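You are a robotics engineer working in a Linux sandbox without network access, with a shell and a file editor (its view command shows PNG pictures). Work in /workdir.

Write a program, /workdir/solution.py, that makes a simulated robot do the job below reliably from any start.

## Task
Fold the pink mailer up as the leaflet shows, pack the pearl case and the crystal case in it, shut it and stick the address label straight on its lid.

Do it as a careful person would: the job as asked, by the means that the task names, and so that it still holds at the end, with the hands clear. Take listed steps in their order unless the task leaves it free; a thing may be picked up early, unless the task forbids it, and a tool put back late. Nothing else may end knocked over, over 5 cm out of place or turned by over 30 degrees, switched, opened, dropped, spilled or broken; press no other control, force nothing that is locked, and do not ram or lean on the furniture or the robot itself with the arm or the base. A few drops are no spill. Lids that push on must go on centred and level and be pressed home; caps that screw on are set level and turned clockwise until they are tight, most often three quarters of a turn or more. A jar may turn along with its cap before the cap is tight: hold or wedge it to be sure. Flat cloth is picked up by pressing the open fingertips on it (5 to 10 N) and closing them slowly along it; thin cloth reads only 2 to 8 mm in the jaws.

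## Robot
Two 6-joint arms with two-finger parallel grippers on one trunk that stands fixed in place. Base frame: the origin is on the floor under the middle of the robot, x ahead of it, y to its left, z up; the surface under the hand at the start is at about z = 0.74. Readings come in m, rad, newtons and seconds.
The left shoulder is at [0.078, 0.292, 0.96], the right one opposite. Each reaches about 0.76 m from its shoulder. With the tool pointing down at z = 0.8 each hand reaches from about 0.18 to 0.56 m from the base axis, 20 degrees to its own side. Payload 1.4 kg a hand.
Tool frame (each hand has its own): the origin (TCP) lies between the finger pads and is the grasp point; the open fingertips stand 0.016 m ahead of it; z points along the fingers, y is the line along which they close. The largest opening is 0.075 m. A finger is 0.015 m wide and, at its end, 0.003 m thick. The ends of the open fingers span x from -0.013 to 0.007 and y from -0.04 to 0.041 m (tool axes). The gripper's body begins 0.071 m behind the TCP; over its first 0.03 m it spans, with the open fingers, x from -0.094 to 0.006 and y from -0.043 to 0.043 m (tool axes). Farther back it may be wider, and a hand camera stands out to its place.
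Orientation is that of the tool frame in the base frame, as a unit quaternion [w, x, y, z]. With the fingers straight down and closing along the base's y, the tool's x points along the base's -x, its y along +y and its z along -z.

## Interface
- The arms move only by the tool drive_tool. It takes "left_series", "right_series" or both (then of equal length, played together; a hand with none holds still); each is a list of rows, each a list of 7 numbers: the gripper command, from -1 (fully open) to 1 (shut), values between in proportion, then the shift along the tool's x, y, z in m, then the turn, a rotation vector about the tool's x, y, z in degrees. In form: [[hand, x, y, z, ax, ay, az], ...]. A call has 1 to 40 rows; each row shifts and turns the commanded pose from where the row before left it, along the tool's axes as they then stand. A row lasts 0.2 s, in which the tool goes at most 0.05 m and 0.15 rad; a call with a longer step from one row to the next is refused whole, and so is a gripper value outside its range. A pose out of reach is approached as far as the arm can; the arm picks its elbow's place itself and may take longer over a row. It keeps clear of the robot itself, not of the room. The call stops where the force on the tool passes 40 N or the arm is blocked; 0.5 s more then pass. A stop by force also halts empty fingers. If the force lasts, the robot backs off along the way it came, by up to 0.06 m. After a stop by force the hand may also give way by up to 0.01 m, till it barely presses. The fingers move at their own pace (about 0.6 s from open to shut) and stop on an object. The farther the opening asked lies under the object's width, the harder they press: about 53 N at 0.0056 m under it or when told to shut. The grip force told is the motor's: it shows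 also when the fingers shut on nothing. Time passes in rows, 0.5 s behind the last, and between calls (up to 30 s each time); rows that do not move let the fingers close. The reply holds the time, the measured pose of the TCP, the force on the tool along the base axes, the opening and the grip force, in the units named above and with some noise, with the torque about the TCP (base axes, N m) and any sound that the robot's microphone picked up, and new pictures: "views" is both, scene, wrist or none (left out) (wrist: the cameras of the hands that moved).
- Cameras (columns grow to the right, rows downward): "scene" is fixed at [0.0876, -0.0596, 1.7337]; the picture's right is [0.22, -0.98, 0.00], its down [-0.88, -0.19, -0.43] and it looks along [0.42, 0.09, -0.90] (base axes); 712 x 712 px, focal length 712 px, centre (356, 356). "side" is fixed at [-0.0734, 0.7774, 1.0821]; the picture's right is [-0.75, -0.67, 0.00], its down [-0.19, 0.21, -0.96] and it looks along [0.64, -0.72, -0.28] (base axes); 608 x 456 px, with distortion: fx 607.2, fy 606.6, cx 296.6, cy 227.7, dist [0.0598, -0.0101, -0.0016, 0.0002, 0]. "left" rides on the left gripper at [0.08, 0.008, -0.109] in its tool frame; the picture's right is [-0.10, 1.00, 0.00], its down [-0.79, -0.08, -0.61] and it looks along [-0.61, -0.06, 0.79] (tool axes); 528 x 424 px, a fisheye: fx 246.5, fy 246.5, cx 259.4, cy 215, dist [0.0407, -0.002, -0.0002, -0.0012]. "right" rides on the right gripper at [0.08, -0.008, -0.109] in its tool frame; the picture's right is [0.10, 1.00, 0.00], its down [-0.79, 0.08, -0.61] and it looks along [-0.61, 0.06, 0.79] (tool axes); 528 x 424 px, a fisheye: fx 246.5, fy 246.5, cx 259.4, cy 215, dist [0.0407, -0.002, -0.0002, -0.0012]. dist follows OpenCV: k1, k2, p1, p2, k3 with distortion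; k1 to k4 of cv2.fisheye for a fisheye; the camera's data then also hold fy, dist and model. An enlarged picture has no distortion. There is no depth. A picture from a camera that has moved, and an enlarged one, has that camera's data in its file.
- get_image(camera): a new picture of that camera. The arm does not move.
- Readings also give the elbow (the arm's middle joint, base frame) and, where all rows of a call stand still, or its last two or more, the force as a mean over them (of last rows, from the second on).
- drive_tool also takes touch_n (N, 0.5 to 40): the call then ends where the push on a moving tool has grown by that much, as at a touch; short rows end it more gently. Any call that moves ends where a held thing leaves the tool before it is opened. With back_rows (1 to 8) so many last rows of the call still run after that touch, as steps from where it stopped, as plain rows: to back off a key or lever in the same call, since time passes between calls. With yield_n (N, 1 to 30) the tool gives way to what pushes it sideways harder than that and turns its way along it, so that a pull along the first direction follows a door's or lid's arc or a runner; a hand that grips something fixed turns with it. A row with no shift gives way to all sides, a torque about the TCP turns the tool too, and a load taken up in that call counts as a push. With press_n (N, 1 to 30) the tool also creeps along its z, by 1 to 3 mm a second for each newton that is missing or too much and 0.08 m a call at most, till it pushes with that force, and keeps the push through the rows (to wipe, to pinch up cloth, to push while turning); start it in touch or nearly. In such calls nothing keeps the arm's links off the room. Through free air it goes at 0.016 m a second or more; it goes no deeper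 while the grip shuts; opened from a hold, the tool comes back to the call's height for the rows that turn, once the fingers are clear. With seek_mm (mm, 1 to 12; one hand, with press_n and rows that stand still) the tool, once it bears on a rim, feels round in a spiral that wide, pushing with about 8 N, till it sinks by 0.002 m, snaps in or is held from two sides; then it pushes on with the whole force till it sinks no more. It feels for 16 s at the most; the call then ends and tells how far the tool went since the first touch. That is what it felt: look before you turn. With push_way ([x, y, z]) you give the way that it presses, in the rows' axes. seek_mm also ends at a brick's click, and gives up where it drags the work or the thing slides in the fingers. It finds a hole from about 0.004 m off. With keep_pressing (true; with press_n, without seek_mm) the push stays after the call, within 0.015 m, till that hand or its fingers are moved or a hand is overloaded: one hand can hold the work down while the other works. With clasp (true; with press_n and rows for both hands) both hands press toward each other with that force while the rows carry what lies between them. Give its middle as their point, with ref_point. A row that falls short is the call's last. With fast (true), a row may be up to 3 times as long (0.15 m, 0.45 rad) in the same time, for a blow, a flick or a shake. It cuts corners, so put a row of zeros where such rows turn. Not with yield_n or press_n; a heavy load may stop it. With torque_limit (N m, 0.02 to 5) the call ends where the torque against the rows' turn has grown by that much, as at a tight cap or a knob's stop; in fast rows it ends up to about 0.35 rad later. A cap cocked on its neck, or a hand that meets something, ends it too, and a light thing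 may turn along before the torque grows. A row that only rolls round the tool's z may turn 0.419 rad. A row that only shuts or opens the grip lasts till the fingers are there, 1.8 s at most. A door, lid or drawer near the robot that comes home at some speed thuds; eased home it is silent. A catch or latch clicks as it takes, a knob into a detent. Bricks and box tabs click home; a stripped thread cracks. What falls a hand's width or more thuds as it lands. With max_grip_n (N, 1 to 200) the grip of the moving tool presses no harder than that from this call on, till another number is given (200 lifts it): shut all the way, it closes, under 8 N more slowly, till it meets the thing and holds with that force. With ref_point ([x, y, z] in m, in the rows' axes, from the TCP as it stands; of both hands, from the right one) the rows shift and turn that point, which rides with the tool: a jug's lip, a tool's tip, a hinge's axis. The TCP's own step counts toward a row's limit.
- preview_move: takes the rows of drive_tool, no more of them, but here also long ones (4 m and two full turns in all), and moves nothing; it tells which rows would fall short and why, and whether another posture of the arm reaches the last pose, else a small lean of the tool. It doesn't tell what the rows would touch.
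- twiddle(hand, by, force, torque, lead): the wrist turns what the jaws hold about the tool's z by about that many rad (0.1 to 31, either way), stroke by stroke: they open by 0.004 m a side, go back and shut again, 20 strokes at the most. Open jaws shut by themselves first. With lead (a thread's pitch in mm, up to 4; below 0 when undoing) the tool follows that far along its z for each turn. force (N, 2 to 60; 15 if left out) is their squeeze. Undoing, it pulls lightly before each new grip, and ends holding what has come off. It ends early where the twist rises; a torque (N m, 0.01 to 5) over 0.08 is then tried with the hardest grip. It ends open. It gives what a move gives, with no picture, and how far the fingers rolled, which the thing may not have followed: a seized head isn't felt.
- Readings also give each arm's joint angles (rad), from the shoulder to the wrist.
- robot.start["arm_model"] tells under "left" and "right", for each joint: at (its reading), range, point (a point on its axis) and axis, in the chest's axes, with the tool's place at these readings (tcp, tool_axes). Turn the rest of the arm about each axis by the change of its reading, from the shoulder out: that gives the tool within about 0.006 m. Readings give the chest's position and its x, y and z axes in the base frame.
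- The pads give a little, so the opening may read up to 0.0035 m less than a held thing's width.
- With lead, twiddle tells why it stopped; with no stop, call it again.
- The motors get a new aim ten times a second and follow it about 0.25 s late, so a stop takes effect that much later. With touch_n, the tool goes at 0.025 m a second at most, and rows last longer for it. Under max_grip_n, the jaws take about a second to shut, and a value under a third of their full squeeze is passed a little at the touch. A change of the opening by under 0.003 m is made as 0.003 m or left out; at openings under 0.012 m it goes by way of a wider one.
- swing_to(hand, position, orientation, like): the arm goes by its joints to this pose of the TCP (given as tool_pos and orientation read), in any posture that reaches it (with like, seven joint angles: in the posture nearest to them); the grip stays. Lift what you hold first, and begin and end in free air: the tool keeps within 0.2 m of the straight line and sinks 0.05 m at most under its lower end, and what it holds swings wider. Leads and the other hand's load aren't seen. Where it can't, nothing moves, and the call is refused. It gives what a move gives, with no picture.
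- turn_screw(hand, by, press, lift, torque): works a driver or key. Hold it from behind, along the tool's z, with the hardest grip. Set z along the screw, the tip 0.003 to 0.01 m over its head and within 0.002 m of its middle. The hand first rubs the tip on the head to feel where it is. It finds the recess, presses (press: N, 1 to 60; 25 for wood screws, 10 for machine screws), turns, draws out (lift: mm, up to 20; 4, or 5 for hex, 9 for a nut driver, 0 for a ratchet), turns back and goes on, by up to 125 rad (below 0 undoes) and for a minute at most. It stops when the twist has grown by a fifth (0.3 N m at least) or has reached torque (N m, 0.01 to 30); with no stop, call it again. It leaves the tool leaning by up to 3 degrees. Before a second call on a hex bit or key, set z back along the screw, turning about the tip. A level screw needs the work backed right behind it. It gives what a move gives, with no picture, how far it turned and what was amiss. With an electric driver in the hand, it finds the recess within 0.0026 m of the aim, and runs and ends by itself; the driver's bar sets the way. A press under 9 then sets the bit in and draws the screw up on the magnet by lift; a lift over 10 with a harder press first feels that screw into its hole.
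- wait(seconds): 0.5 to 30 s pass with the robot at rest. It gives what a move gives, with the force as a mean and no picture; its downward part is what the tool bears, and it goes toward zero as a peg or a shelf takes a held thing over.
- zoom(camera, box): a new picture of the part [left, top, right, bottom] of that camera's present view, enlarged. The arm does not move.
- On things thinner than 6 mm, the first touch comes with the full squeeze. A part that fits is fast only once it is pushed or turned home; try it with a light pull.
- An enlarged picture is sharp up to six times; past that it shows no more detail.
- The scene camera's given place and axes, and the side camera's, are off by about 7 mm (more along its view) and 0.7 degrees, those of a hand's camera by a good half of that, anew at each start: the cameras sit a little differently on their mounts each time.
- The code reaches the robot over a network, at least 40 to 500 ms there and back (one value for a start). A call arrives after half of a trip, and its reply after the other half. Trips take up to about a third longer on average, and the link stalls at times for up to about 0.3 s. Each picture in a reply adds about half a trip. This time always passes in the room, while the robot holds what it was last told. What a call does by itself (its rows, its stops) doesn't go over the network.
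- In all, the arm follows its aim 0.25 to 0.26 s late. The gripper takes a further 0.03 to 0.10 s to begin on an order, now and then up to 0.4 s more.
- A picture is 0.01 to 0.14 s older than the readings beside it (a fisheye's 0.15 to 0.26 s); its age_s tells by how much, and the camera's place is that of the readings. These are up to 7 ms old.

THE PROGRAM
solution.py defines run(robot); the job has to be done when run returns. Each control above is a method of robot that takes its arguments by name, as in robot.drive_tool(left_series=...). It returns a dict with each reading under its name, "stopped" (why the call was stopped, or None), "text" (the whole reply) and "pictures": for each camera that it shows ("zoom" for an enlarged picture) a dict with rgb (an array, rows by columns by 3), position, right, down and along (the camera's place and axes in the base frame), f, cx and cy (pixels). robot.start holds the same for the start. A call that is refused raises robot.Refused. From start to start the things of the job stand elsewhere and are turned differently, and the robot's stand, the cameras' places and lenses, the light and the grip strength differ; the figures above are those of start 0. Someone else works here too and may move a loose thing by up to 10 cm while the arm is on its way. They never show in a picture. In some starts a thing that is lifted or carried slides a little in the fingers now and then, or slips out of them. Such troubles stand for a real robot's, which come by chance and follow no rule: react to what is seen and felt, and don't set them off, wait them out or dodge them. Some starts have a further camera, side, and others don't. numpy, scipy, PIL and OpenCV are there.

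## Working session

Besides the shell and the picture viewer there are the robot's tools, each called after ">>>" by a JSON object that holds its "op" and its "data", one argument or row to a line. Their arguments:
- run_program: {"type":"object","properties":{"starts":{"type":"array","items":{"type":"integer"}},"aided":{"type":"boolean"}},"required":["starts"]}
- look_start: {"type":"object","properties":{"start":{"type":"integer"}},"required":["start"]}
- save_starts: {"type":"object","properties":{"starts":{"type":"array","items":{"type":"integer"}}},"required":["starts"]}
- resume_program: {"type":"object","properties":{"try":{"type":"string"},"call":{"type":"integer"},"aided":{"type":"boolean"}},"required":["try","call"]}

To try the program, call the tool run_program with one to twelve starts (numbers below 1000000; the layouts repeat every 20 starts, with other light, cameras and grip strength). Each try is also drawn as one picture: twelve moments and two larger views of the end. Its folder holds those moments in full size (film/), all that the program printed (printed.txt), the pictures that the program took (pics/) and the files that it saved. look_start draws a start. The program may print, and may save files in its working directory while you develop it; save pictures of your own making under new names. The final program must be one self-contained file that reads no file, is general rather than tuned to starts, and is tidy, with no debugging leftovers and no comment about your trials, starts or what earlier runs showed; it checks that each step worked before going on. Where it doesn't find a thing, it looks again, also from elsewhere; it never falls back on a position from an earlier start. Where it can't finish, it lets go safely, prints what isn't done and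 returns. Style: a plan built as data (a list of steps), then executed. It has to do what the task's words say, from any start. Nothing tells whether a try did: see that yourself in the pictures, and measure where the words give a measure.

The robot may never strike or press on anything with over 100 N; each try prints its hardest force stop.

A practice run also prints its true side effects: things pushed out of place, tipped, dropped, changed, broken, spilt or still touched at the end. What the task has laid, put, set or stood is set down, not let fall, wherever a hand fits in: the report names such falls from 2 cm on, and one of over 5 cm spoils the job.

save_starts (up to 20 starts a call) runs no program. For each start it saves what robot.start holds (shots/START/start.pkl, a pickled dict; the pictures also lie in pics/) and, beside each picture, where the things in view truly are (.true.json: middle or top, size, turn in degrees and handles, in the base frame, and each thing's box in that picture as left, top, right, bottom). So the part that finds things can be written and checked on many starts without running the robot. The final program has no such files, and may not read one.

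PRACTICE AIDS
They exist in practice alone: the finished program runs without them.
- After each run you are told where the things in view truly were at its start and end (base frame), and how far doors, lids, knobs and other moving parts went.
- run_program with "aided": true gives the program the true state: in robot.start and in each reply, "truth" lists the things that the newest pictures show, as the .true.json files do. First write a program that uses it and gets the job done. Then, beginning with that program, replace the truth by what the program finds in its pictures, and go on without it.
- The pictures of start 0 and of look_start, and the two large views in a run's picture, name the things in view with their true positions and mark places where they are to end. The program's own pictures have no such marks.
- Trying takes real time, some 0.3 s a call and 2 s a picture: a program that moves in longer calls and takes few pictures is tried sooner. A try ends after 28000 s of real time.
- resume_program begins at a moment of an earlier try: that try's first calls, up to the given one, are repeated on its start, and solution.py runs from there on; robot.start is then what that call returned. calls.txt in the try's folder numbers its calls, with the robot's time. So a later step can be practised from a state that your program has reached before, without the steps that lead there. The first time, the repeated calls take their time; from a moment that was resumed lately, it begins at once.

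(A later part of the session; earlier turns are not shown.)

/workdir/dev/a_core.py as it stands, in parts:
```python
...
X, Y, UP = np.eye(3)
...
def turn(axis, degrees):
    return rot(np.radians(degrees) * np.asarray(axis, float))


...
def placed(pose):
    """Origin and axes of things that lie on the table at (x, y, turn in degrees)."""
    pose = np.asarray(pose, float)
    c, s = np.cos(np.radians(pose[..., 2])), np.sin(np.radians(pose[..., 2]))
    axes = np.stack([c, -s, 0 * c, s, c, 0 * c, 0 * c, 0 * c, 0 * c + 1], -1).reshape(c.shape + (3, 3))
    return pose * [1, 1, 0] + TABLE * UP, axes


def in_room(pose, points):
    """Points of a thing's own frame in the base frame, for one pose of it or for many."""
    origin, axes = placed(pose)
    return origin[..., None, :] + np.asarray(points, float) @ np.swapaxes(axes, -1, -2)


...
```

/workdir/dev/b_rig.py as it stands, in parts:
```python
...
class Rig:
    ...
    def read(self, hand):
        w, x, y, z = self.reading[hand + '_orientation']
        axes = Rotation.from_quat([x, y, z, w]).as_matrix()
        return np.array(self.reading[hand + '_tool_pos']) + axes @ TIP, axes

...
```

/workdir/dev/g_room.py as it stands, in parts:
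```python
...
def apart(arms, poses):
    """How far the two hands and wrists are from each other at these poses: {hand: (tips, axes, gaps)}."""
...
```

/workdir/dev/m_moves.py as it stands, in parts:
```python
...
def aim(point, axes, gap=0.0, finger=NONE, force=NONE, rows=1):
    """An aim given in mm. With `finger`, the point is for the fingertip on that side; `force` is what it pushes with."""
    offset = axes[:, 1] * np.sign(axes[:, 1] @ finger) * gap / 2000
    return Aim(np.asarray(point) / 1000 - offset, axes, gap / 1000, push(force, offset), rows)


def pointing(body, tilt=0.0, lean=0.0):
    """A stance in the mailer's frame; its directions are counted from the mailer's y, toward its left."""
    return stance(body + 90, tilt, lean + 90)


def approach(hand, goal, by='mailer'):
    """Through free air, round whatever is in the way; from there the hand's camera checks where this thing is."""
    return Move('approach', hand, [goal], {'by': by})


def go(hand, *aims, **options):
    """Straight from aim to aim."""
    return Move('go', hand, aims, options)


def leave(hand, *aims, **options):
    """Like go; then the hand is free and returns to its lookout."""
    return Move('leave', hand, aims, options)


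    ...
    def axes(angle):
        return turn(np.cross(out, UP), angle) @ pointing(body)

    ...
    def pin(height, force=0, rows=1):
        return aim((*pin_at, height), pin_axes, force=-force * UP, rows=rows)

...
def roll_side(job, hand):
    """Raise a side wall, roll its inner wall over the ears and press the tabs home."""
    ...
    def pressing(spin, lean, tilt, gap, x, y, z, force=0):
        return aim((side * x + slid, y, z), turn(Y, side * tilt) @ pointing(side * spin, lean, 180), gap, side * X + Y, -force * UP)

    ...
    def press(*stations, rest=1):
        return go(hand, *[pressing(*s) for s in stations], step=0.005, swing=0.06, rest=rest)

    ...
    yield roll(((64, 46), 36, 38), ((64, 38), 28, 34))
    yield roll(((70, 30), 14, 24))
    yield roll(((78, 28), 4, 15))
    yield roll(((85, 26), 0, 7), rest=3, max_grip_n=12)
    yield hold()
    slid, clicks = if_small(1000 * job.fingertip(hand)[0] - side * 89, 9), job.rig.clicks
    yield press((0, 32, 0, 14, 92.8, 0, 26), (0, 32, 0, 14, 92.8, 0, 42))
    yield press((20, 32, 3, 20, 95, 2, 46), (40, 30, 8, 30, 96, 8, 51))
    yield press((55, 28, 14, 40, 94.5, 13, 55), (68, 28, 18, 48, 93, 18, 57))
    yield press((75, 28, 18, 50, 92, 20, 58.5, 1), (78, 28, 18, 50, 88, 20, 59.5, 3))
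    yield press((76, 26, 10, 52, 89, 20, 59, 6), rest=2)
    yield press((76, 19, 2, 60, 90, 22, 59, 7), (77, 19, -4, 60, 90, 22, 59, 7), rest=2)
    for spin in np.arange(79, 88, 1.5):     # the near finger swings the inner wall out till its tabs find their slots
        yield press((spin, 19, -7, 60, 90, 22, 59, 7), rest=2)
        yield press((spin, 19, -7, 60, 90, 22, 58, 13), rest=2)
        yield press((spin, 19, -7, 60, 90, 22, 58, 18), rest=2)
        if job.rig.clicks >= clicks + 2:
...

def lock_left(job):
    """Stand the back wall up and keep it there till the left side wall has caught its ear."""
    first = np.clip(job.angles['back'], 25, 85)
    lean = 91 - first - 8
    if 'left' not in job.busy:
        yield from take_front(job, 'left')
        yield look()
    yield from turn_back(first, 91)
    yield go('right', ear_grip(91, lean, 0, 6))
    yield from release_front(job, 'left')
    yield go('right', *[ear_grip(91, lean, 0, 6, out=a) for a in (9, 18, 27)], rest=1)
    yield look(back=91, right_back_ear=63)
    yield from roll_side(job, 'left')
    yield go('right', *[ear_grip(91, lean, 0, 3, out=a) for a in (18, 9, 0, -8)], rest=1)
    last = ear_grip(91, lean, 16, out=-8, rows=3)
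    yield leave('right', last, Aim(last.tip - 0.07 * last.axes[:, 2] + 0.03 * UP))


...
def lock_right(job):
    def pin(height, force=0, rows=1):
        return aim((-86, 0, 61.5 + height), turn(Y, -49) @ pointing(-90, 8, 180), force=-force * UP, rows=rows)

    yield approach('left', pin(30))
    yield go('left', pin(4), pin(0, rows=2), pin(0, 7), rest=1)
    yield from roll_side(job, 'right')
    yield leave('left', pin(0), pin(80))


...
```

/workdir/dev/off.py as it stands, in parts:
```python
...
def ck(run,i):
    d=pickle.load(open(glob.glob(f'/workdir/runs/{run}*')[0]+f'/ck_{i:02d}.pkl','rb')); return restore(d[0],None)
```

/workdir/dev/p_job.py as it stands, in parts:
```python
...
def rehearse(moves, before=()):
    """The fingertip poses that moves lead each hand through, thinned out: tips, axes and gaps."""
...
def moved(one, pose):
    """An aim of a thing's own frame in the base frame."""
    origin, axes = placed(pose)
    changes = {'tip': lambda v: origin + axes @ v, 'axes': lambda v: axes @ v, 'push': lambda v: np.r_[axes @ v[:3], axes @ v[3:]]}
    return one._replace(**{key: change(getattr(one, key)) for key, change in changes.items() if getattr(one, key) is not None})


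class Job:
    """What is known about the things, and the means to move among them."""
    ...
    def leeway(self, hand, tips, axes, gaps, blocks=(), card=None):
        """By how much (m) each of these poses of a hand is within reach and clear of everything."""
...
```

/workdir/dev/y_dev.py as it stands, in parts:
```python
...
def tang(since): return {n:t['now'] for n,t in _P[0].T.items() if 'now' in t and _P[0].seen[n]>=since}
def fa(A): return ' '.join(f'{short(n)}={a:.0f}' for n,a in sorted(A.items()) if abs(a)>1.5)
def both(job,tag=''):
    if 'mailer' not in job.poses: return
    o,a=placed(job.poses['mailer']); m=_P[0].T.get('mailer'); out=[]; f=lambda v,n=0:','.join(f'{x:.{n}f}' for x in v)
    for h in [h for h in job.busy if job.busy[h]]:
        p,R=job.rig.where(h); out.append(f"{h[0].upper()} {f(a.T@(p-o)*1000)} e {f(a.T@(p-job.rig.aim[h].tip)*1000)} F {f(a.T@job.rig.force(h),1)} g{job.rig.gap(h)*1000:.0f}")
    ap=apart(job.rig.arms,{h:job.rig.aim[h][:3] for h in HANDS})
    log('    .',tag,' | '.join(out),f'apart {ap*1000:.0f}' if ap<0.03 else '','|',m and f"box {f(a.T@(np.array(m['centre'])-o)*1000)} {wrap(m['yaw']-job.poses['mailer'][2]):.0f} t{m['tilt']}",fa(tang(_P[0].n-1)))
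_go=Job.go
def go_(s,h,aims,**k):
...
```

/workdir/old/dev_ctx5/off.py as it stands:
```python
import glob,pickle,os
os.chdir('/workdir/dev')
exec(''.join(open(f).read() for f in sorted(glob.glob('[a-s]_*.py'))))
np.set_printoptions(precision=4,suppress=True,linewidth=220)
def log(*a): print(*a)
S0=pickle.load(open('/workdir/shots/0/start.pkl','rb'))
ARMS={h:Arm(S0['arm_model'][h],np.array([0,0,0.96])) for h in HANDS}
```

```bash
cd /workdir/dev; W=200 ./lg 065 | head -48; ./sm 065
```

```text
/workdir/runs/065_start15
[462] === step 14 lock the right side wall cpu 1
[464]   gL -1.5,-0.7,0.0 q0.79
[465]     . l L -88,-4,57 e -2,-4,-4 F -1.0,-0.5,9.8 g0  | box -3,1,1 0 t0 b=89 f=88 lbe=90 lfe=90 li=91 lo=90 lt=88 rfe=98
[467]   gR -0.3,-2.0,0.0 q0.70
[468]     . r L -88,-4,57 e -2,-4,-4 F -0.1,-0.9,10.6 g0 | R 209,-1,7 e -1,-1,0 F 0.1,-0.4,1.3 g0  | box -3,1,1 0 t0 b=89 f=88 lbe=90 lfe=90 li=91 lo=90 lt=88 ri=23
[469]     . r L -88,-4,57 e -2,-4,-4 F -0.4,-0.4,8.5 g0 | R 93,0,60 e -1,0,1 F 2.1,-0.7,0.4 g53  | box -3,1,1 0 t0 f=88 lbe=90 lfe=90 li=91 lo=90 lt=88 rbe=95 rfe=98 ri=41 ro=91 rt=9
[470]     . r L -88,-4,57 e -2,-4,-4 F -0.1,-0.6,9.0 g0 | R 79,3,52 e -3,3,5 F 0.9,-0.2,2.8 g44  | box -3,1,1 0 t0 lbe=90 lfe=90 li=91 lo=90 lt=88 rbe=95 rfe=98 ri=58 ro=91 rt=24
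[471]     . r L -88,-4,57 e -2,-4,-4 F -1.4,-1.7,10.8 g0 | R 78,5,32 e -1,5,2 F 1.0,1.8,1.9 g34  | box -4,1,1 0 t0 lbe=90 lfe=90 li=91 lo=90 lt=88 rbe=96 rfe=98 ri=110 ro=91 rt=22
[472]     . r L -88,-4,57 e -2,-4,-4 F -2.1,-0.8,10.1 g0 | R 82,4,29 e -0,4,2 F 1.7,1.1,1.0 g24  | box -4,1,1 0 t0 lbe=90 lfe=90 li=91 lo=90 lt=88 rbe=90 rfe=90 ri=130 ro=89 rt=20
[473]     . r L -89,-4,56 e -3,-4,-5 F -0.9,0.0,7.8 g0 | R 85,2,29 e -0,2,1 F 1.2,-1.1,0.2 g15  | box -4,-0,1 -1 t0 lbe=90 lfe=90 li=91 lo=90 lt=88 rbe=90 rfe=90 ri=133 ro=90 rt=30
[474]     . r L -89,-4,56 e -3,-4,-5 F -0.6,0.8,9.6 g0 | R 87,2,28 e -2,2,2 F 1.2,-1.4,2.9 g12  | box -4,-0,1 -1 t0 lbe=90 lfe=90 li=91 lo=90 lt=88 rbe=90 rfe=90 ri=130 ro=90 rt=40
[476]     . r L -90,-3,56 e -4,-3,-5 F -1.7,-0.8,10.6 g0 | R 86,-1,40 e 0,-1,-2 F 0.0,-0.1,-1.0 g14  | box -3,-1,4 -1 t2 lbe=90 lfe=90 li=91 lo=90 lt=88 rbe=90 rfe=90 ri=122 ro=90 rt=43
[477]     . r L -96,-8,49 e -10,-8,-12 F -0.6,-0.3,3.4 g0 | R 86,-1,47 e 2,-0,-1 F -0.8,0.9,-0.1 g30  | box -2,-0,3 0 t1 lbe=90 lfe=90 li=91 lo=90 lt=88 rbe=90 rfe=90 ri=115 ro=90 rt=38
[478]     . r L -96,-9,49 e -10,-9,-13 F -0.7,-0.3,1.2 g0 | R 81,-0,50 e 0,1,-0 F -0.3,-0.0,1.4 g49  | box -2,1,1 1 t0 lbe=90 lfe=90 li=91 lo=90 lt=88 rbe=90 rfe=90 ri=101 ro=90 rt=41
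[479]     . r L -96,-9,49 e -10,-9,-13 F -1.0,0.7,1.9 g0 | R 82,-2,48 e 3,-0,-2 F 0.4,3.0,1.3 g49  | box -2,1,1 1 t0 lbe=89 lfe=90 li=91 lo=90 lt=88 rbe=90 rfe=90 ri=110 ro=90 rt=48
[480]     . r L -96,-9,48 e -10,-9,-13 F -0.4,0.4,1.5 g0 | R 81,-3,47 e 1,-1,-3 F 1.5,0.9,6.6 g52  | box -2,1,1 1 t0 lbe=89 lfe=90 li=91 lo=90 lt=88 rbe=90 rfe=90 ri=109 ro=90 rt=50
[481]     . r L -97,-12,46 e -11,-12,-15 F 0.6,-0.1,0.0 g0 | R 83,-5,46 e -0,0,-3 F -0.4,-0.6,8.7 g60  | box -2,2,1 2 t0 lbe=89 lfe=89 li=91 lo=90 lt=88 rbe=90 rfe=90 ri=105 ro=89 rt=62
[482]     . r L -97,-12,46 e -11,-12,-15 F -0.8,-0.3,0.2 g0 | R 84,-5,45 e -1,1,-3 F -0.3,-1.8,8.4 g60 apart 23 | box -2,2,1 2 t0 lbe=89 lfe=89 li=91 lo=90 lt=88 rbe=89 rfe=90 ri=105 ro=90 rt=68
[483]     . r L -97,-12,46 e -11,-12,-15 F 0.0,-0.4,-0.9 g0 | R 85,-6,43 e -0,0,-4 F -1.6,-0.1,15.6 g60 apart 22 | box -2,2,1 2 t0 lbe=89 lfe=89 li=91 lo=90 lt=88 rbe=89 rfe=90 ri=99 ro=89 rt=75
[484]     . r L -97,-12,46 e -11,-12,-15 F -0.3,-0.5,0.0 g0 | R 87,-8,41 e 2,-2,-6 F -2.2,0.3,22.0 g60 apart 22 | box -2,2,1 2 t0 lbe=89 lfe=89 li=92 lo=90 lt=88 rbe=89 rfe=90 ri=99 ro=89 rt=75
[485]     . r L -97,-12,46 e -11,-12,-15 F -0.1,-0.4,0.3 g0 | R 85,-5,45 e -0,1,-4 F -1.7,1.6,6.1 g60 apart 23 | box -2,1,1 2 t0 lbe=89 lfe=89 li=92 lo=90 lt=88 rbe=89 rfe=90 ri=99 ro=89 rt=75
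[486]     . r L -97,-12,46 e -11,-12,-15 F 0.0,-0.2,0.0 g0 | R 85,-6,45 e -1,0,-4 F -1.4,0.6,8.5 g60 apart 23 | box -1,0,1 3 t0 lbe=89 lfe=89 li=92 lo=90 lt=88 rbe=89 rfe=90 ri=99 ro=89 rt=75
[487]     . r L -97,-12,46 e -11,-12,-15 F -0.4,-0.1,-0.9 g0 | R 86,-5,43 e 0,1,-5 F -2.4,-0.9,18.8 g60 apart 22 | box -1,0,1 3 t0 lbe=89 lfe=89 li=92 lo=90 lt=88 rbe=89 rfe=90 ri=99 ro=89 rt=75
[488]     . r L -97,-12,46 e -11,-12,-15 F -0.4,-0.9,-0.4 g0 | R 87,-7,41 e 2,-1,-7 F -2.0,-0.8,23.3 g60 apart 22 | box -1,0,1 3 t0 lbe=89 lfe=89 li=92 lo=90 lt=88 rbe=89 rfe=90 ri=99 ro=89 rt=75
[489]     . r L -97,-12,46 e -11,-12,-15 F -0.6,0.7,0.1 g0 | R 85,-5,45 e -1,1,-4 F 0.5,0.3,5.9 g60 apart 23 | box -1,0,1 3 t0 lbe=89 lfe=89 li=92 lo=90 lt=88 rbe=89 rfe=90 ri=99 ro=89 rt=75
[490]     . r L -97,-12,46 e -11,-12,-15 F -0.4,-0.0,0.9 g0 | R 86,-6,45 e -1,-0,-4 F -0.5,0.5,7.1 g60 apart 23 | box -1,-2,1 4 t0 lbe=89 lfe=89 li=92 lo=90 lt=88 rbe=89 rfe=90 ri=99 ro=89 rt=74
[491]     . r L -97,-12,46 e -11,-12,-15 F 0.4,0.1,-0.3 g0 | R 86,-7,43 e -0,-1,-5 F -0.9,0.8,17.6 g60 apart 22 | box -1,-2,1 4 t0 lbe=89 lfe=89 li=92 lo=90 lt=88 rbe=89 rfe=90 ri=99 ro=89 rt=75
[492]     . r L -97,-12,46 e -11,-12,-15 F 0.2,-0.2,-0.1 g0 | R 89,-8,41 e 3,-2,-7 F -2.2,-0.3,24.2 g60 apart 22 | box -1,-2,1 4 t0 lbe=89 lfe=89 li=92 lo=90 lt=88 rbe=89 rfe=90 ri=99 ro=89 rt=75
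[493]     . r L -97,-12,46 e -11,-12,-15 F 1.1,-0.1,0.5 g0 | R 86,-6,45 e -0,0,-4 F 0.7,0.4,5.2 g60 apart 23 | box 0,-3,1 5 t0 lbe=89 lfe=89 li=92 lo=90 lt=88 rbe=89 rfe=90 ri=99 ro=89 rt=74
[494]     . r L -97,-12,46 e -11,-12,-15 F 0.1,-0.4,0.8 g0 | R 87,-6,45 e -0,0,-4 F -1.8,1.1,6.3 g60 apart 23 | box 0,-4,1 5 t0 lbe=89 lfe=89 li=92 lo=90 lt=88 rbe=90 rfe=90 ri=99 ro=90 rt=74
[495]     . r L -97,-12,46 e -11,-12,-15 F -0.6,-0.4,0.9 g0 | R 88,-6,44 e 0,-0,-4 F -1.9,0.2,18.6 g60 apart 22 | box 0,-4,1 5 t0 lbe=89 lfe=89 li=92 lo=90 lt=88 rbe=89 rfe=90 ri=99 ro=89 rt=75
[496]     . r L -97,-12,46 e -11,-12,-15 F -0.4,-0.8,-0.9 g0 | R 90,-8,41 e 2,-2,-7 F -1.7,-0.4,24.2 g60 apart 22 | box 0,-4,1 5 t0 lbe=89 lfe=89 li=92 lo=90 lt=88 rbe=89 rfe=90 ri=99 ro=89 rt=75
[497]     . r L -97,-12,46 e -11,-12,-15 F 0.2,0.6,0.3 g0 | R 87,-6,45 e -0,0,-3 F 0.4,0.7,5.5 g60 apart 23 | box 0,-5,1 6 t0 lbe=89 lfe=89 li=92 lo=90 lt=88 rbe=89 rfe=90 ri=99 ro=89 rt=75
[498]     . r L -97,-12,46 e -11,-12,-15 F -0.2,0.4,0.7 g0 | R 87,-7,45 e -1,-0,-4 F 0.4,-0.8,7.0 g60 apart 23 | box 1,-5,1 6 t0 lbe=89 lfe=89 li=92 lo=90 lt=88 rbe=89 rfe=90 ri=99 ro=89 rt=74
[499]     . r L -97,-12,46 e -11,-12,-15 F -0.3,0.2,-0.4 g0 | R 88,-7,44 e -0,-1,-4 F -2.3,-0.4,16.6 g60 apart 22 | box 1,-5,1 6 t0 lbe=89 lfe=89 li=92 lo=90 lt=88 rbe=89 rfe=90 ri=99 ro=89 rt=75
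[500]     . r L -97,-12,46 e -11,-12,-15 F -0.7,0.2,0.5 g0 | R 90,-9,42 e 2,-2,-6 F -1.7,-0.9,22.9 g60 apart 22 | box 1,-5,1 6 t0 lbe=89 lfe=89 li=92 lo=90 lt=88 rbe=89 rfe=90 ri=99 ro=89 rt=75
[501]     . r L -97,-12,46 e -11,-12,-15 F 0.8,-0.8,-0.1 g0 | R 88,-6,45 e -0,0,-4 F 0.1,1.3,5.3 g60 apart 23 | box 1,-6,1 6 t0 lbe=89 lfe=89 li=92 lo=90 lt=88 rbe=89 rfe=90 ri=99 ro=89 rt=75
[502]     . r L -97,-12,46 e -11,-12,-15 F 0.5,-0.0,-0.8 g0 | R 88,-7,45 e -1,-1,-4 F -0.5,1.3,7.7 g60 apart 23 | box 3,-7,1 7 t0 lbe=89 lfe=89 li=92 lo=90 lt=88 rbe=89 rfe=90 ri=99 ro=89 rt=75
[503]     . r L -97,-12,46 e -11,-12,-15 F 0.1,0.3,1.0 g0 | R 89,-7,44 e 1,-0,-5 F -1.8,-0.6,16.8 g60 apart 23 | box 3,-7,1 7 t0 lbe=89 lfe=89 li=92 lo=90 lt=88 rbe=89 rfe=90 ri=99 ro=89 rt=75
[504]     . r L -97,-12,46 e -11,-12,-15 F 0.4,-0.8,-0.4 g0 | R 90,-8,42 e 2,-2,-6 F -1.1,-1.5,22.5 g60 apart 23 | box 3,-7,1 7 t0 lbe=89 lfe=89 li=92 lo=90 lt=88 rbe=89 rfe=90 ri=99 ro=89 rt=75
[505]     . r L -97,-12,46 e -11,-12,-15 F 0.4,-0.4,0.8 g0 | R 88,-7,45 e -0,-0,-4 F 0.2,1.0,4.7 g60 apart 23 | box 3,-7,1 7 t0 lbe=89 lfe=89 li=92 lo=90 lt=88 rbe=89 rfe=90 ri=99 ro=89 rt=75
[506]     . r L -97,-12,46 e -11,-12,-16 F 0.3,-0.8,0.2 g0 | R 83,-5,48 e 0,1,1 F -0.7,0.2,1.0 g60  | box 6,-7,1 8 t0 lbe=89 lfe=89 li=92 lo=90 lt=88 rbe=89 rfe=89 ri=90 ro=86 rt=51
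[507]     . r L -97,-12,46 e -11,-12,-16 F 0.1,0.2,-0.2 g0 | R 78,-6,80 e -0,-0,0 F -1.3,1.1,0.0 g60  | box 7,-7,1 8 t0 lbe=89 lfe=89 li=92 lo=90 lt=88 rbe=89 rfe=88 ri=74 ro=86 rt=43
[509]     . l L -87,-1,140 e -1,-1,-1 F 0.4,1.3,-0.8 g0  | box 7,-7,1 8 t0 b=89 f=88 lbe=89 lfe=89 li=92 lo=90 lt=88
[514]   look 375,-9,-90 d-6,-7,6 e-1,-4,-0.7 q0.82 b=89 lfe=96/89 rfe=96/88 rbe=90 ro=52 rt=46 ri=74
[514]   TROUBLE the right outer stands at 52 degrees
[518]   look 375,-9,-90 d-0,-0,0 e-1,-4,-0.6 q0.81 lfe=95/89
065_start15 #14 T[514:right outer 52] T[573:right outer 52] T[629:right outer 53] T[685:right outer 53] T[744:right outer 54] {GIVEN UP} [744 calls]
```

```bash
cd /workdir/dev; cat off.py; cat > t2.py <<'EOF'
exec(open('/workdir/dev/off.py').read())
job=ck('064_start15',14)
class R: clicks=0
job.rig.robot=None
aims=rehearse(roll_side(job,'right'))['right']
def test(name,one):
    out=[]
    for pose in ([.38,0,-90],[.34,0,-90],[.38,.05,-90],[.38,-.05,-90],[.38,0,-78],[.38,0,-102]):
        pose=np.array(pose,float); t=placed(pose)[1]; m=moved(one,pose)
        ap=apart(job.rig.arms,{'right':(in_room(pose,aims[0]),t@aims[1],aims[2]),'left':m[:3]}).min()
        out.append(f'{ap*1000:3.0f}/{job.leeway("left",m.tip[None],m.axes[None],m.gap)[0]*1000:3.0f}')
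    print(f'{name:28}',' '.join(out))
for tilt in (49,60,68): test(f'edge {tilt}',aim((-80,0,60),turn(Y,-tilt)@pointing(-90,8,180),40))
for lean in (30,45,55):
    for y in (-25,10): test(f'straddle {lean} {y}',aim((-89,y,40),pointing(0,lean,180),0))
for lean in (20,35): test(f'straddle back {lean}',aim((-89,0,40),pointing(180,lean,0),0))
for tilt in (32,45): test(f'front {tilt}',aim((-55,-53,42),pointing(-90,tilt,90),0))
for tilt in (55,70): test(f'flat {tilt}',aim((-80,0,58),turn(Y,-tilt)@pointing(0),0))
EOF
python3 t2.py
```

```text
import glob,pickle,os,json
os.chdir('/workdir/dev')
exec(''.join(open(f).read() for f in sorted(glob.glob('[a-s]_*.py'))+['y_dev.py']))
def log(*a): print(*a)
def shot(L):
    S=pickle.load(open(f'/workdir/shots/{L}/start.pkl','rb')); S['truth']=[t for f in glob.glob(f'/workdir/shots/{L}/pics/*.true.json') for t in json.load(open(f))['things']]
    class R: start=S; Refused=Exception
    _P[0]=Proxy(R); job=Job(_P[0]); job.poses['mailer']=tpose('mailer'); l=job.poses['label']=tpose('address label')
    for n in CASES: job.poses[n]=tpose(n)
    job.room=Room(list(job.rig.lenses.values()),job.poses['mailer'],Block(l+0.0428*heading(l[2]+90),(0.12,0.118,0.075)))
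    for a in job.rig.arms.values(): a.lean=rot([0,TRUNK_PITCH,0])
    return job
def ck(run,i):
    d=pickle.load(open(glob.glob(f'/workdir/runs/{run}*')[0]+f'/ck_{i:02d}.pkl','rb')); return restore(d[0],None)
edge 49                       31/128  26/102  26/128  36/128  39/112  16/128
edge 60                       47/116  42/101  42/116  54/116  60/ 99  33/111
edge 68                       61/106  55/ 97  56/ 82  66/107  66/ 83  46/ 74
straddle 30 -25              -40/ 19 -45/-21 -38/ 18 -38/ 19 -31/  4 -34/ 42
straddle 30 10               -37/ 54 -41/ 14 -28/ 54 -43/ 54 -49/ 38 -20/ 76
straddle 45 -25               -1/  5  -4/-36  -6/  4  -1/  5  -8/-10 -12/ 28
straddle 45 10               -30/ 40 -37/ -0 -31/ 39 -27/ 40 -18/ 24 -31/ 62
straddle 55 -25               13/  3  13/-13  13/  3  13/  4  11/-10  13/ 26
straddle 55 10                -4/ 37  -9/ -1  -7/ 37   1/ 38  -8/ 22 -14/ 59
straddle back 20              -6/-153  -8/-139  -8/-180  -3/-129   3/-96  -7/-206
straddle back 35              16/-180  13/-170  13/-203  20/-159  22/-133   8/-223
front 32                     -23/102 -27/ 62 -17/102 -23/102 -19/ 82 -11/112
front 45                      12/102  12/ 62  12/101  12/102  12/ 79   8/118
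flat 55                       79/ 99  79/ 59  79/ 98  79/100  79/ 61  79/126
flat 70                       80/ 66  80/ 58  80/ 61  80/ 81  80/ 57  80/ 61
```

```bash
cd /workdir/runs; for r in 064_start1 064_start15; do awk '/=== step 13/,/=== step 15/' $r/log.txt | grep -E "g60|click" | head -22 | sed -E 's/ (b|f|l[bf]e|r[bf]e|l|tk|[lr]w)=[-0-9]+//g; s/apart [0-9]+//' | cut -c1-175; echo; done | awk 'NR<=34'
```

```text
[505]     . l R 100,32,20 e 0,-1,-1 F 1.3,-0.7,7.6 g2 | L -79,-6,46 e 2,-0,-3 F 0.3,0.1,9.6 g60  | box -9,-8,1 3 t0 li=103 lo=89 lt=71 ri=19
[506]     . l R 100,31,20 e 0,-1,-1 F -0.3,0.6,5.8 g2 | L -80,-6,46 e 3,0,-3 F 1.8,0.1,9.5 g60  | box -9,-8,1 3 t0 li=107 lo=90 lt=72 ri=19
[507]     . l R 100,31,20 e 0,-1,-1 F 0.4,-0.2,6.6 g2 | L -81,-6,43 e 2,0,-4 F 2.1,-1.3,20.6 g60  | box -9,-8,1 3 t0 li=103 lo=90 lt=77 ri=19
[508]   !! ['heard: click, click']
[509]     . l R 100,31,20 e 0,-1,-1 F 0.5,-2.3,7.9 g2 | L -79,-4,47 e 1,1,-0 F -0.7,0.5,0.8 g60  | box -9,-8,1 3 t0 li=97 lo=90 lt=83 ri=19
[510]     . l R 100,31,20 e 0,-1,-1 F 1.7,-0.9,6.2 g2 | L -75,-6,79 e 1,-1,-1 F 0.9,-0.3,-0.8 g60  | box -9,-8,1 3 t0 li=97 lo=90 lt=83 ri=19
[539]     . r L -94,-3,53 e -3,-3,-4 F -1.4,-0.5,8.5 g0 | R 80,-6,45 e -1,0,-4 F 0.5,-0.6,9.0 g60  | box -10,-7,1 2 t0 li=97 lo=90 lt=82 ri=112 ro=89 rt=56
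[540]     . r L -94,-3,53 e -3,-3,-4 F -1.2,0.3,8.8 g0 | R 80,-6,44 e -3,-0,-5 F -0.9,-0.1,7.2 g60  | box -10,-7,1 2 t0 li=97 lo=90 lt=82 ri=115 ro=90 rt=60
[541]     . r L -94,-3,53 e -3,-3,-4 F -0.8,0.1,7.9 g0 | R 81,-7,42 e -2,-1,-6 F -2.1,0.1,13.8 g60  | box -10,-7,1 2 t0 li=97 lo=90 lt=82 ri=104 ro=90 rt=72
[543]     . r L -94,-3,53 e -2,-3,-4 F 0.1,0.2,8.3 g0 | R 81,-5,44 e -2,1,-5 F -1.5,2.1,4.6 g60  | box -10,-7,1 2 t0 li=97 lo=90 lt=82 ri=105 ro=90 rt=72
[544]     . r L -94,-3,53 e -2,-3,-4 F -1.3,0.1,8.7 g0 | R 81,-6,44 e -3,0,-5 F -2.1,1.5,4.0 g60  | box -10,-7,1 2 t0 li=97 lo=90 lt=82 ri=106 ro=90 rt=72
[545]     . r L -94,-3,53 e -3,-3,-4 F -0.5,0.3,7.8 g0 | R 82,-7,42 e -2,-1,-6 F -2.3,0.2,16.5 g60  | box -10,-7,1 2 t0 li=97 lo=90 lt=82 ri=106 ro=90 rt=72
[546]     . r L -94,-3,53 e -3,-3,-4 F -1.8,-0.5,8.3 g0 | R 82,-9,40 e -1,-3,-8 F -1.4,0.7,21.1 g60  | box -10,-7,1 2 t0 li=97 lo=90 lt=82 ri=106 ro=90 rt=72
[547]     . r L -94,-3,53 e -2,-3,-4 F -0.6,0.6,8.5 g0 | R 81,-6,44 e -2,-0,-5 F 0.8,0.6,3.0 g60  | box -10,-7,1 2 t0 li=97 lo=90 lt=82 ri=106 ro=90 rt=72
[548]     . r L -94,-3,53 e -2,-3,-4 F -0.9,0.5,6.7 g0 | R 80,-7,44 e -4,-1,-5 F -2.3,0.9,5.5 g60  | box -10,-7,1 2 t0 li=97 lo=90 lt=82 ri=107 ro=90 rt=72
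[549]     . r L -94,-3,54 e -2,-3,-4 F 0.2,-0.2,7.8 g0 | R 81,-8,42 e -3,-2,-6 F -1.2,0.7,15.9 g60  | box -10,-7,1 2 t0 li=97 lo=90 lt=82 ri=107 ro=90 rt=72
[550]     . r L -94,-3,53 e -3,-3,-4 F -0.1,0.9,7.8 g0 | R 83,-10,39 e -2,-4,-9 F -1.6,0.4,21.3 g60  | box -10,-7,1 2 t0 li=97 lo=90 lt=82 ri=107 ro=90 rt=72
[551]     . r L -94,-3,54 e -2,-3,-4 F -0.6,0.7,8.5 g0 | R 81,-7,44 e -3,-1,-5 F 0.3,1.5,3.9 g60  | box -10,-7,1 2 t0 li=97 lo=90 lt=82 ri=108 ro=90 rt=72
[552]     . r L -94,-3,54 e -2,-3,-4 F -0.8,0.9,8.1 g0 | R 81,-7,43 e -4,-1,-6 F -2.4,0.4,5.2 g60  | box -10,-7,1 2 t0 li=97 lo=90 lt=82 ri=108 ro=90 rt=72
[553]   !! ['heard: click, click']
[553]     . r L -94,-3,54 e -2,-3,-4 F -0.6,-0.2,7.3 g0 | R 81,-8,41 e -4,-2,-7 F -0.8,-1.4,13.4 g60  | box -10,-7,1 2 t0 li=97 lo=90 lt=82 ri=97 ro=90 rt=84
[554]     . r L -94,-3,54 e -2,-3,-4 F -0.3,-0.3,7.2 g0 | R 83,-10,38 e -2,-4,-10 F -3.0,0.6,21.7 g60  | box -10,-7,1 2 t0 li=97 lo=90 lt=82 ri=91 ro=90 rt=90

[451]   !! ['heard: click, click']
[453]     . l R 100,32,17 e 3,-5,-4 F 0.6,-1.5,6.9 g2 | L -81,-7,47 e -0,-2,-1 F 1.3,1.2,-0.8 g60  | box -4,-2,1 2 t0 li=91 lo=90 lt=88 ri=23
[454]     . l R 100,32,17 e 3,-5,-4 F 0.5,-1.0,5.3 g2 | L -78,-7,78 e -1,-2,-2 F 1.9,0.8,-0.3 g60  | box -4,-2,1 2 t0 li=91 lo=90 lt=88 ri=23
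[481]     . r L -93,-3,54 e -2,-3,-4 F -0.6,-1.4,12.2 g0 | R 82,-5,46 e -1,0,-3 F 0.4,-0.9,9.5 g60  | box -3,1,1 0 t0 li=91 lo=90 lt=88 ri=110 ro=89 rt=60
[482]     . r L -94,-3,54 e -2,-3,-4 F -3.0,0.7,11.3 g0 | R 82,-5,45 e -3,0,-3 F 1.0,-0.7,6.9 g60  | box -3,1,1 0 t0 li=91 lo=90 lt=88 ri=110 ro=90 rt=66
[483]     . r L -94,-3,54 e -2,-3,-4 F -3.3,-1.8,12.8 g0 | R 83,-6,43 e -2,-1,-5 F -1.6,-1.9,18.2 g60  | box -3,1,1 0 t0 li=91 lo=90 lt=88 ri=103 ro=90 rt=72
[484]     . r L -94,-3,54 e -2,-3,-4 F -3.5,-0.8,11.6 g0 | R 84,-8,41 e -1,-2,-7 F -1.2,-2.8,23.4 g60  | box -3,1,1 0 t0 li=91 lo=90 lt=88 ri=103 ro=90 rt=72
[485]     . r L -94,-3,54 e -2,-3,-4 F -3.4,0.7,9.8 g0 | R 82,-6,45 e -3,-1,-4 F 1.1,-0.1,5.1 g60  | box -3,1,1 0 t0 li=91 lo=89 lt=88 ri=104 ro=90 rt=72
[486]     . r L -94,-3,54 e -2,-3,-4 F -1.9,0.1,10.6 g0 | R 83,-6,45 e -3,0,-4 F -1.6,0.9,8.5 g60  | box -3,1,1 0 t0 li=91 lo=90 lt=88 ri=103 ro=90 rt=72
[487]     . r L -94,-3,54 e -2,-3,-4 F -3.7,-1.6,12.4 g0 | R 83,-7,43 e -2,-1,-5 F -2.4,-0.9,19.6 g60  | box -3,1,1 0 t0 li=91 lo=90 lt=88 ri=103 ro=90 rt=72
[488]     . r L -94,-3,54 e -2,-3,-4 F -3.2,-1.4,11.0 g0 | R 85,-9,41 e -1,-3,-7 F 0.4,-1.6,23.8 g60  | box -3,1,1 0 t0 li=91 lo=90 lt=88 ri=103 ro=90 rt=72
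```

```bash
cd /workdir/dev; cat > /tmp/e.py <<'EOF'
import sys; sys.path.insert(0,'/workdir/dev'); from ed import *
cut('m_moves.py','    yield press((55, 28, 14, 40, 94.5','def lock_left','''    yield press((55, 28, 14, 40, 94.5, 16, 55), (68, 28, 18, 48, 93, 24, 57))
    yield press((75, 28, 18, 50, 92, 30, 58.5, 1), (78, 28, 18, 50, 88, 31, 59.5, 3))
    yield press((76, 27, 10, 54, 89, 32, 59, 4), rest=2)
    yield press((76, 27, 2, 58, 90, 32, 59, 4), (77, 27, -4, 58, 90, 32, 59, 4), rest=2)
    for spin in (80, 82, 84, 78, 86):   # the near finger swings the inner wall out till its tabs find their slots
        yield press((spin, 27, -7, 58, 90, 32, 59, 4), rest=2)
        yield press((spin, 27, -7, 58, 90, 32, 58, 13), rest=2)
        yield press((spin, 27, -7, 58, 90, 32, 58, 18), rest=2)
        if job.rig.clicks >= clicks + 2:
            break
        yield press((spin, 27, -7, 58, 90, 32, 59.5, 2))
    yield press((77, 27, -4, 58, 88, 32, 58))
    yield leave(hand, pressing(74, 27, 0, 58, 86, 32, 100), step=0.005)


''')
cut('m_moves.py','        return aim((-86, 0, 61.5','    yield from roll_side(job, \'right\')','''        return aim((-74.7, 0, 58.1 + height), turn(Y, -62) @ pointing(-90), 40, force=-force * UP, rows=rows)

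    yield approach('left', pin(35))
    yield go('left', pin(4), pin(0, rows=2), pin(0, 10), rest=1)
''')
sub('y_dev.py','''fa(tang(_P[0].n-1)))''','''fa({n:a for n,a in tang(_P[0].n-1).items() if abs(a-SHOWN.get(n,0))>1.5 and not SHOWN.update({n:a})}))''','_go=Job.go','_go=Job.go; SHOWN={}')
EOF
python3 /tmp/e.py; ./bld -r 064_start15 14
```

```text
resume: try 064_start15 call 462
built 142596
```

>>> {"op": "resume_program", "data": {
  "try": "064_start15",
  "call": 462,
  "aided": true
}}

```text
start 15: the program ran to its end; ended at 1461 s after 238 calls; force stops 0; side effects: none; picture: runs/066_start15/film.png
truly, at the start (base frame, m): pink mailer middle [0.354, 0.019, 0.741], turned -81.0 degrees; pearl case middle [0.572, 0.284, 0.748], turned 77.0 degrees; pink mailer inside top [0.358, 0.019, 0.742], turned -81.0 degrees; crystal case middle [0.456, 0.288, 0.748], turned 117.0 degrees; address label middle [0.562, -0.215, 0.815], turned -54.0 degrees; pink mailer right front ear middle [0.294, -0.104, 0.741], turned to -0.0 degrees (shut 90.0, open 0.0); pink mailer right outer wall middle [0.372, -0.1, 0.741], turned to -0.0 degrees (shut 90.0, open 0.0); pink mailer right wall top middle [0.377, -0.129, 0.741], turned to 0.0 degrees (shut 90.0, open 0.0); pink mailer right inner wall middle [0.382, -0.158, 0.741], turned to 0.0 degrees (shut 90.0, open 0.0); pink mailer front wall middle [0.276, 0.006, 0.741], turned to 0.0 degrees (shut 90.0, open 0.0); pink mailer right back ear middle [0.448, -0.08, 0.741], turned to 0.0 degrees (shut 90.0, open 0.0); pink mailer back wall middle [0.433, 0.031, 0.741], turned to -0.0 degrees (shut 90.0, open 0.0); pink mailer left inner wall middle [0.327, 0.196, 0.741], turned to 0.0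 degrees (shut 90.0, open 0.0); pink mailer left wall top middle [0.331, 0.166, 0.741], turned to 0.0 degrees (shut 90.0, open 0.0); pink mailer left outer wall middle [0.336, 0.137, 0.741], turned to -0.0 degrees (shut 90.0, open 0.0); pink mailer right lid wing middle [0.527, -0.058, 0.741], turned to 0.0 degrees (shut 90.0, open 0.0)
truly, at the end (base frame, m): pink mailer middle [0.35, 0.004, 0.741], turned -91.0 degrees; address label middle [0.352, -0.016, 0.795], turned -91.0 degrees; pink mailer left wall top middle [0.352, 0.093, 0.796], turned to 89.5 degrees (shut 90.0, open 0.0); pink mailer right wall top middle [0.348, -0.085, 0.796], turned to 88.4 degrees (shut 90.0, open 0.0); pink mailer left outer wall middle [0.352, 0.096, 0.769], turned to 89.5 degrees (shut 90.0, open 0.0); pink mailer right outer wall middle [0.348, -0.088, 0.769], turned to 89.5 degrees (shut 90.0, open 0.0); pink mailer left lid wing middle [0.352, 0.086, 0.774], turned to 90.5 degrees (shut 90.0, open 0.0); pink mailer left inner wall middle [0.352, 0.09, 0.769], turned to 89.7 degrees (shut 90.0, open 0.0); pink mailer left front ear middle [0.322, 0.094, 0.767], turned to 89.5 degrees (shut 90.0, open 0.0); pink mailer right lid wing middle [0.348, -0.079, 0.774], turned to 89.0 degrees (shut 90.0, open 0.0); pink mailer right inner wall middle [0.348, -0.082, 0.769], turned to 90.9 degrees (shut 90.0, open 0.0); pink mailer lid middle [0.35, 0.004, 0.794], turned to 91.2 degrees (shut 90.0, open 0.0); label feeder middle [0.596, -0.189, 0.777], turned -54.0 degrees; pink mailer front wall middle [0.297, 0.005, 0.768], turned to 89.2 degrees (shut 90.0, open 0.0); pink mailer tuck flap middle [0.3, 0.005, 0.767], turned to 88.3 degrees (shut 90.0, open 0.0); pink mailer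 back wall middle [0.402, 0.003, 0.769], turned to 91.2 degrees (shut 90.0, open 0.0)
truly, parts that move: pink mailer right front ear turns from 90 (shut) to 0 (open) degrees: -0 at the start, -0 to 97.7 on the way, 89.5 at the end; pink mailer right outer wall turns from 90 (shut) to 0 (open) degrees: -0 at the start, -0 to 90.6 on the way, 89.5 at the end; pink mailer right wall top turns from 90 (shut) to 0 (open) degrees: 0 at the start, 0 to 90.2 on the way, 88.4 at the end; pink mailer right inner wall turns from 90 (shut) to 0 (open) degrees: 0 at the start, 0 to 133.3 on the way, 90.9 at the end; pink mailer front wall turns from 90 (shut) to 0 (open) degrees: 0 at the start, 0 to 89.7 on the way, 89.2 at the end; pink mailer right back ear turns from 90 (shut) to 0 (open) degrees: 0 at the start, 0 to 95.4 on the way, 89.5 at the end; pink mailer back wall turns from 90 (shut) to 0 (open) degrees: -0 at the start, -0 to 91.4 on the way, 91.2 at the end; pink mailer left inner wall turns from 90 (shut) to 0 (open) degrees: 0 at the start, 0 to 90.7 on the way, 89.7 at the end
```

```bash
cd /workdir/dev; ./sm 066; W=170 ./lg 066 | awk '/step 14/,/step 15/' | tail -n +13 | head -24
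```

```text
066_start15 #14 clickclick #15 {in cryst 28,4,-89.6 e-1,-3,0.1 q0.81} #16 {in pearl -30,8,89.6 e2,-2,0.3 q0.57} #21 {pinch Pinch(hand='right', side=1, tilt=35, roll=0)} ![651:row 1 (right hand): held thing left tool; commanded pose is ] #23 d {in label 20,3,0.5 e0,-3,-0.2 q0.78} {END OK} [700 calls]
[477]     . r L -76,-4,53 e -1,-4,-5 F -0.4,-0.0,13.8 g39 | R 86,0,41 e 0,0,-1 F -0.5,0.3,-0.9 g14  | box -5,-1,3 0 t1 ri=122
[478]     . r L -76,-4,53 e -1,-4,-5 F 0.9,0.5,12.4 g39 | R 86,-2,46 e 3,-1,-2 F 0.6,-1.4,-0.9 g30  | box -5,-1,2 0 t0 ri=116 rt=38
[479]     . r L -76,-4,53 e -1,-4,-5 F -0.1,0.6,12.4 g39 | R 82,4,49 e 1,-0,-1 F 0.0,-0.2,0.8 g48  | box -5,-1,1 0 t0 ri=106 rt=43
[480]     . r L -76,-4,53 e -1,-4,-5 F 0.1,0.7,11.2 g39 | R 83,5,46 e 4,-4,-4 F 1.9,-3.3,6.4 g51  | box -5,-0,1 0 t0 ri=109 rt=54
[481]     . r L -76,-4,53 e -1,-4,-5 F 0.4,0.2,12.1 g39 | R 84,6,45 e 3,-3,-3 F 1.2,-1.2,6.4 g54  | box -5,-0,1 0 t0 rt=56
[482]     . r L -76,-4,53 e -1,-4,-5 F -0.4,0.8,12.8 g39 | R 85,6,44 e 1,-1,-2 F 0.0,0.6,3.8 g58  | box -5,-0,1 0 t0 ri=120 rt=59
[483]     . r L -76,-4,53 e -1,-4,-5 F 0.9,0.8,11.1 g39 | R 84,6,44 e -2,-1,-2 F 1.0,-0.8,4.3 g58  | box -5,-0,1 0 t0 
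[484]   !! ['heard: click, click']
[484]     . r L -76,-3,53 e -1,-3,-5 F 1.9,0.9,11.9 g39 | R 85,5,39 e -2,-2,-6 F -2.0,-3.1,18.4 g58  | box -5,-0,1 0 t0 ri=93 rt=88
[485]     . r L -76,-3,53 e -1,-3,-5 F 0.6,0.1,11.4 g39 | R 87,3,36 e 1,-4,-8 F -2.0,-2.8,22.4 g58  | box -5,-0,1 0 t0 ri=90 rt=90
[486]     . r L -76,-4,53 e -1,-4,-5 F 0.7,0.3,12.1 g39 | R 82,7,44 e 0,0,-1 F -0.8,0.7,-1.0 g58  | box -5,-0,1 0 t0 
[487]     . r L -76,-4,53 e -1,-4,-5 F -0.3,0.2,11.3 g39 | R 79,7,86 e 1,0,-2 F -0.1,-0.6,-0.9 g58  | box -5,-0,1 0 t0 
[490]     . l L -75,-1,133 e -1,-1,-5 F -0.2,-0.6,-0.7 g39  | box -5,-1,1 0 t0 f=90
[496]   look 380,-1,-96 d-1,1,-0 e-0,-4,-0.4 q0.79 b=89 lfe=96/90 rfe=97/89 rbe=95/89 ro=89 rt=97/89 ri=82/90
[496] === step 15 pack the crystal case cpu 3
```

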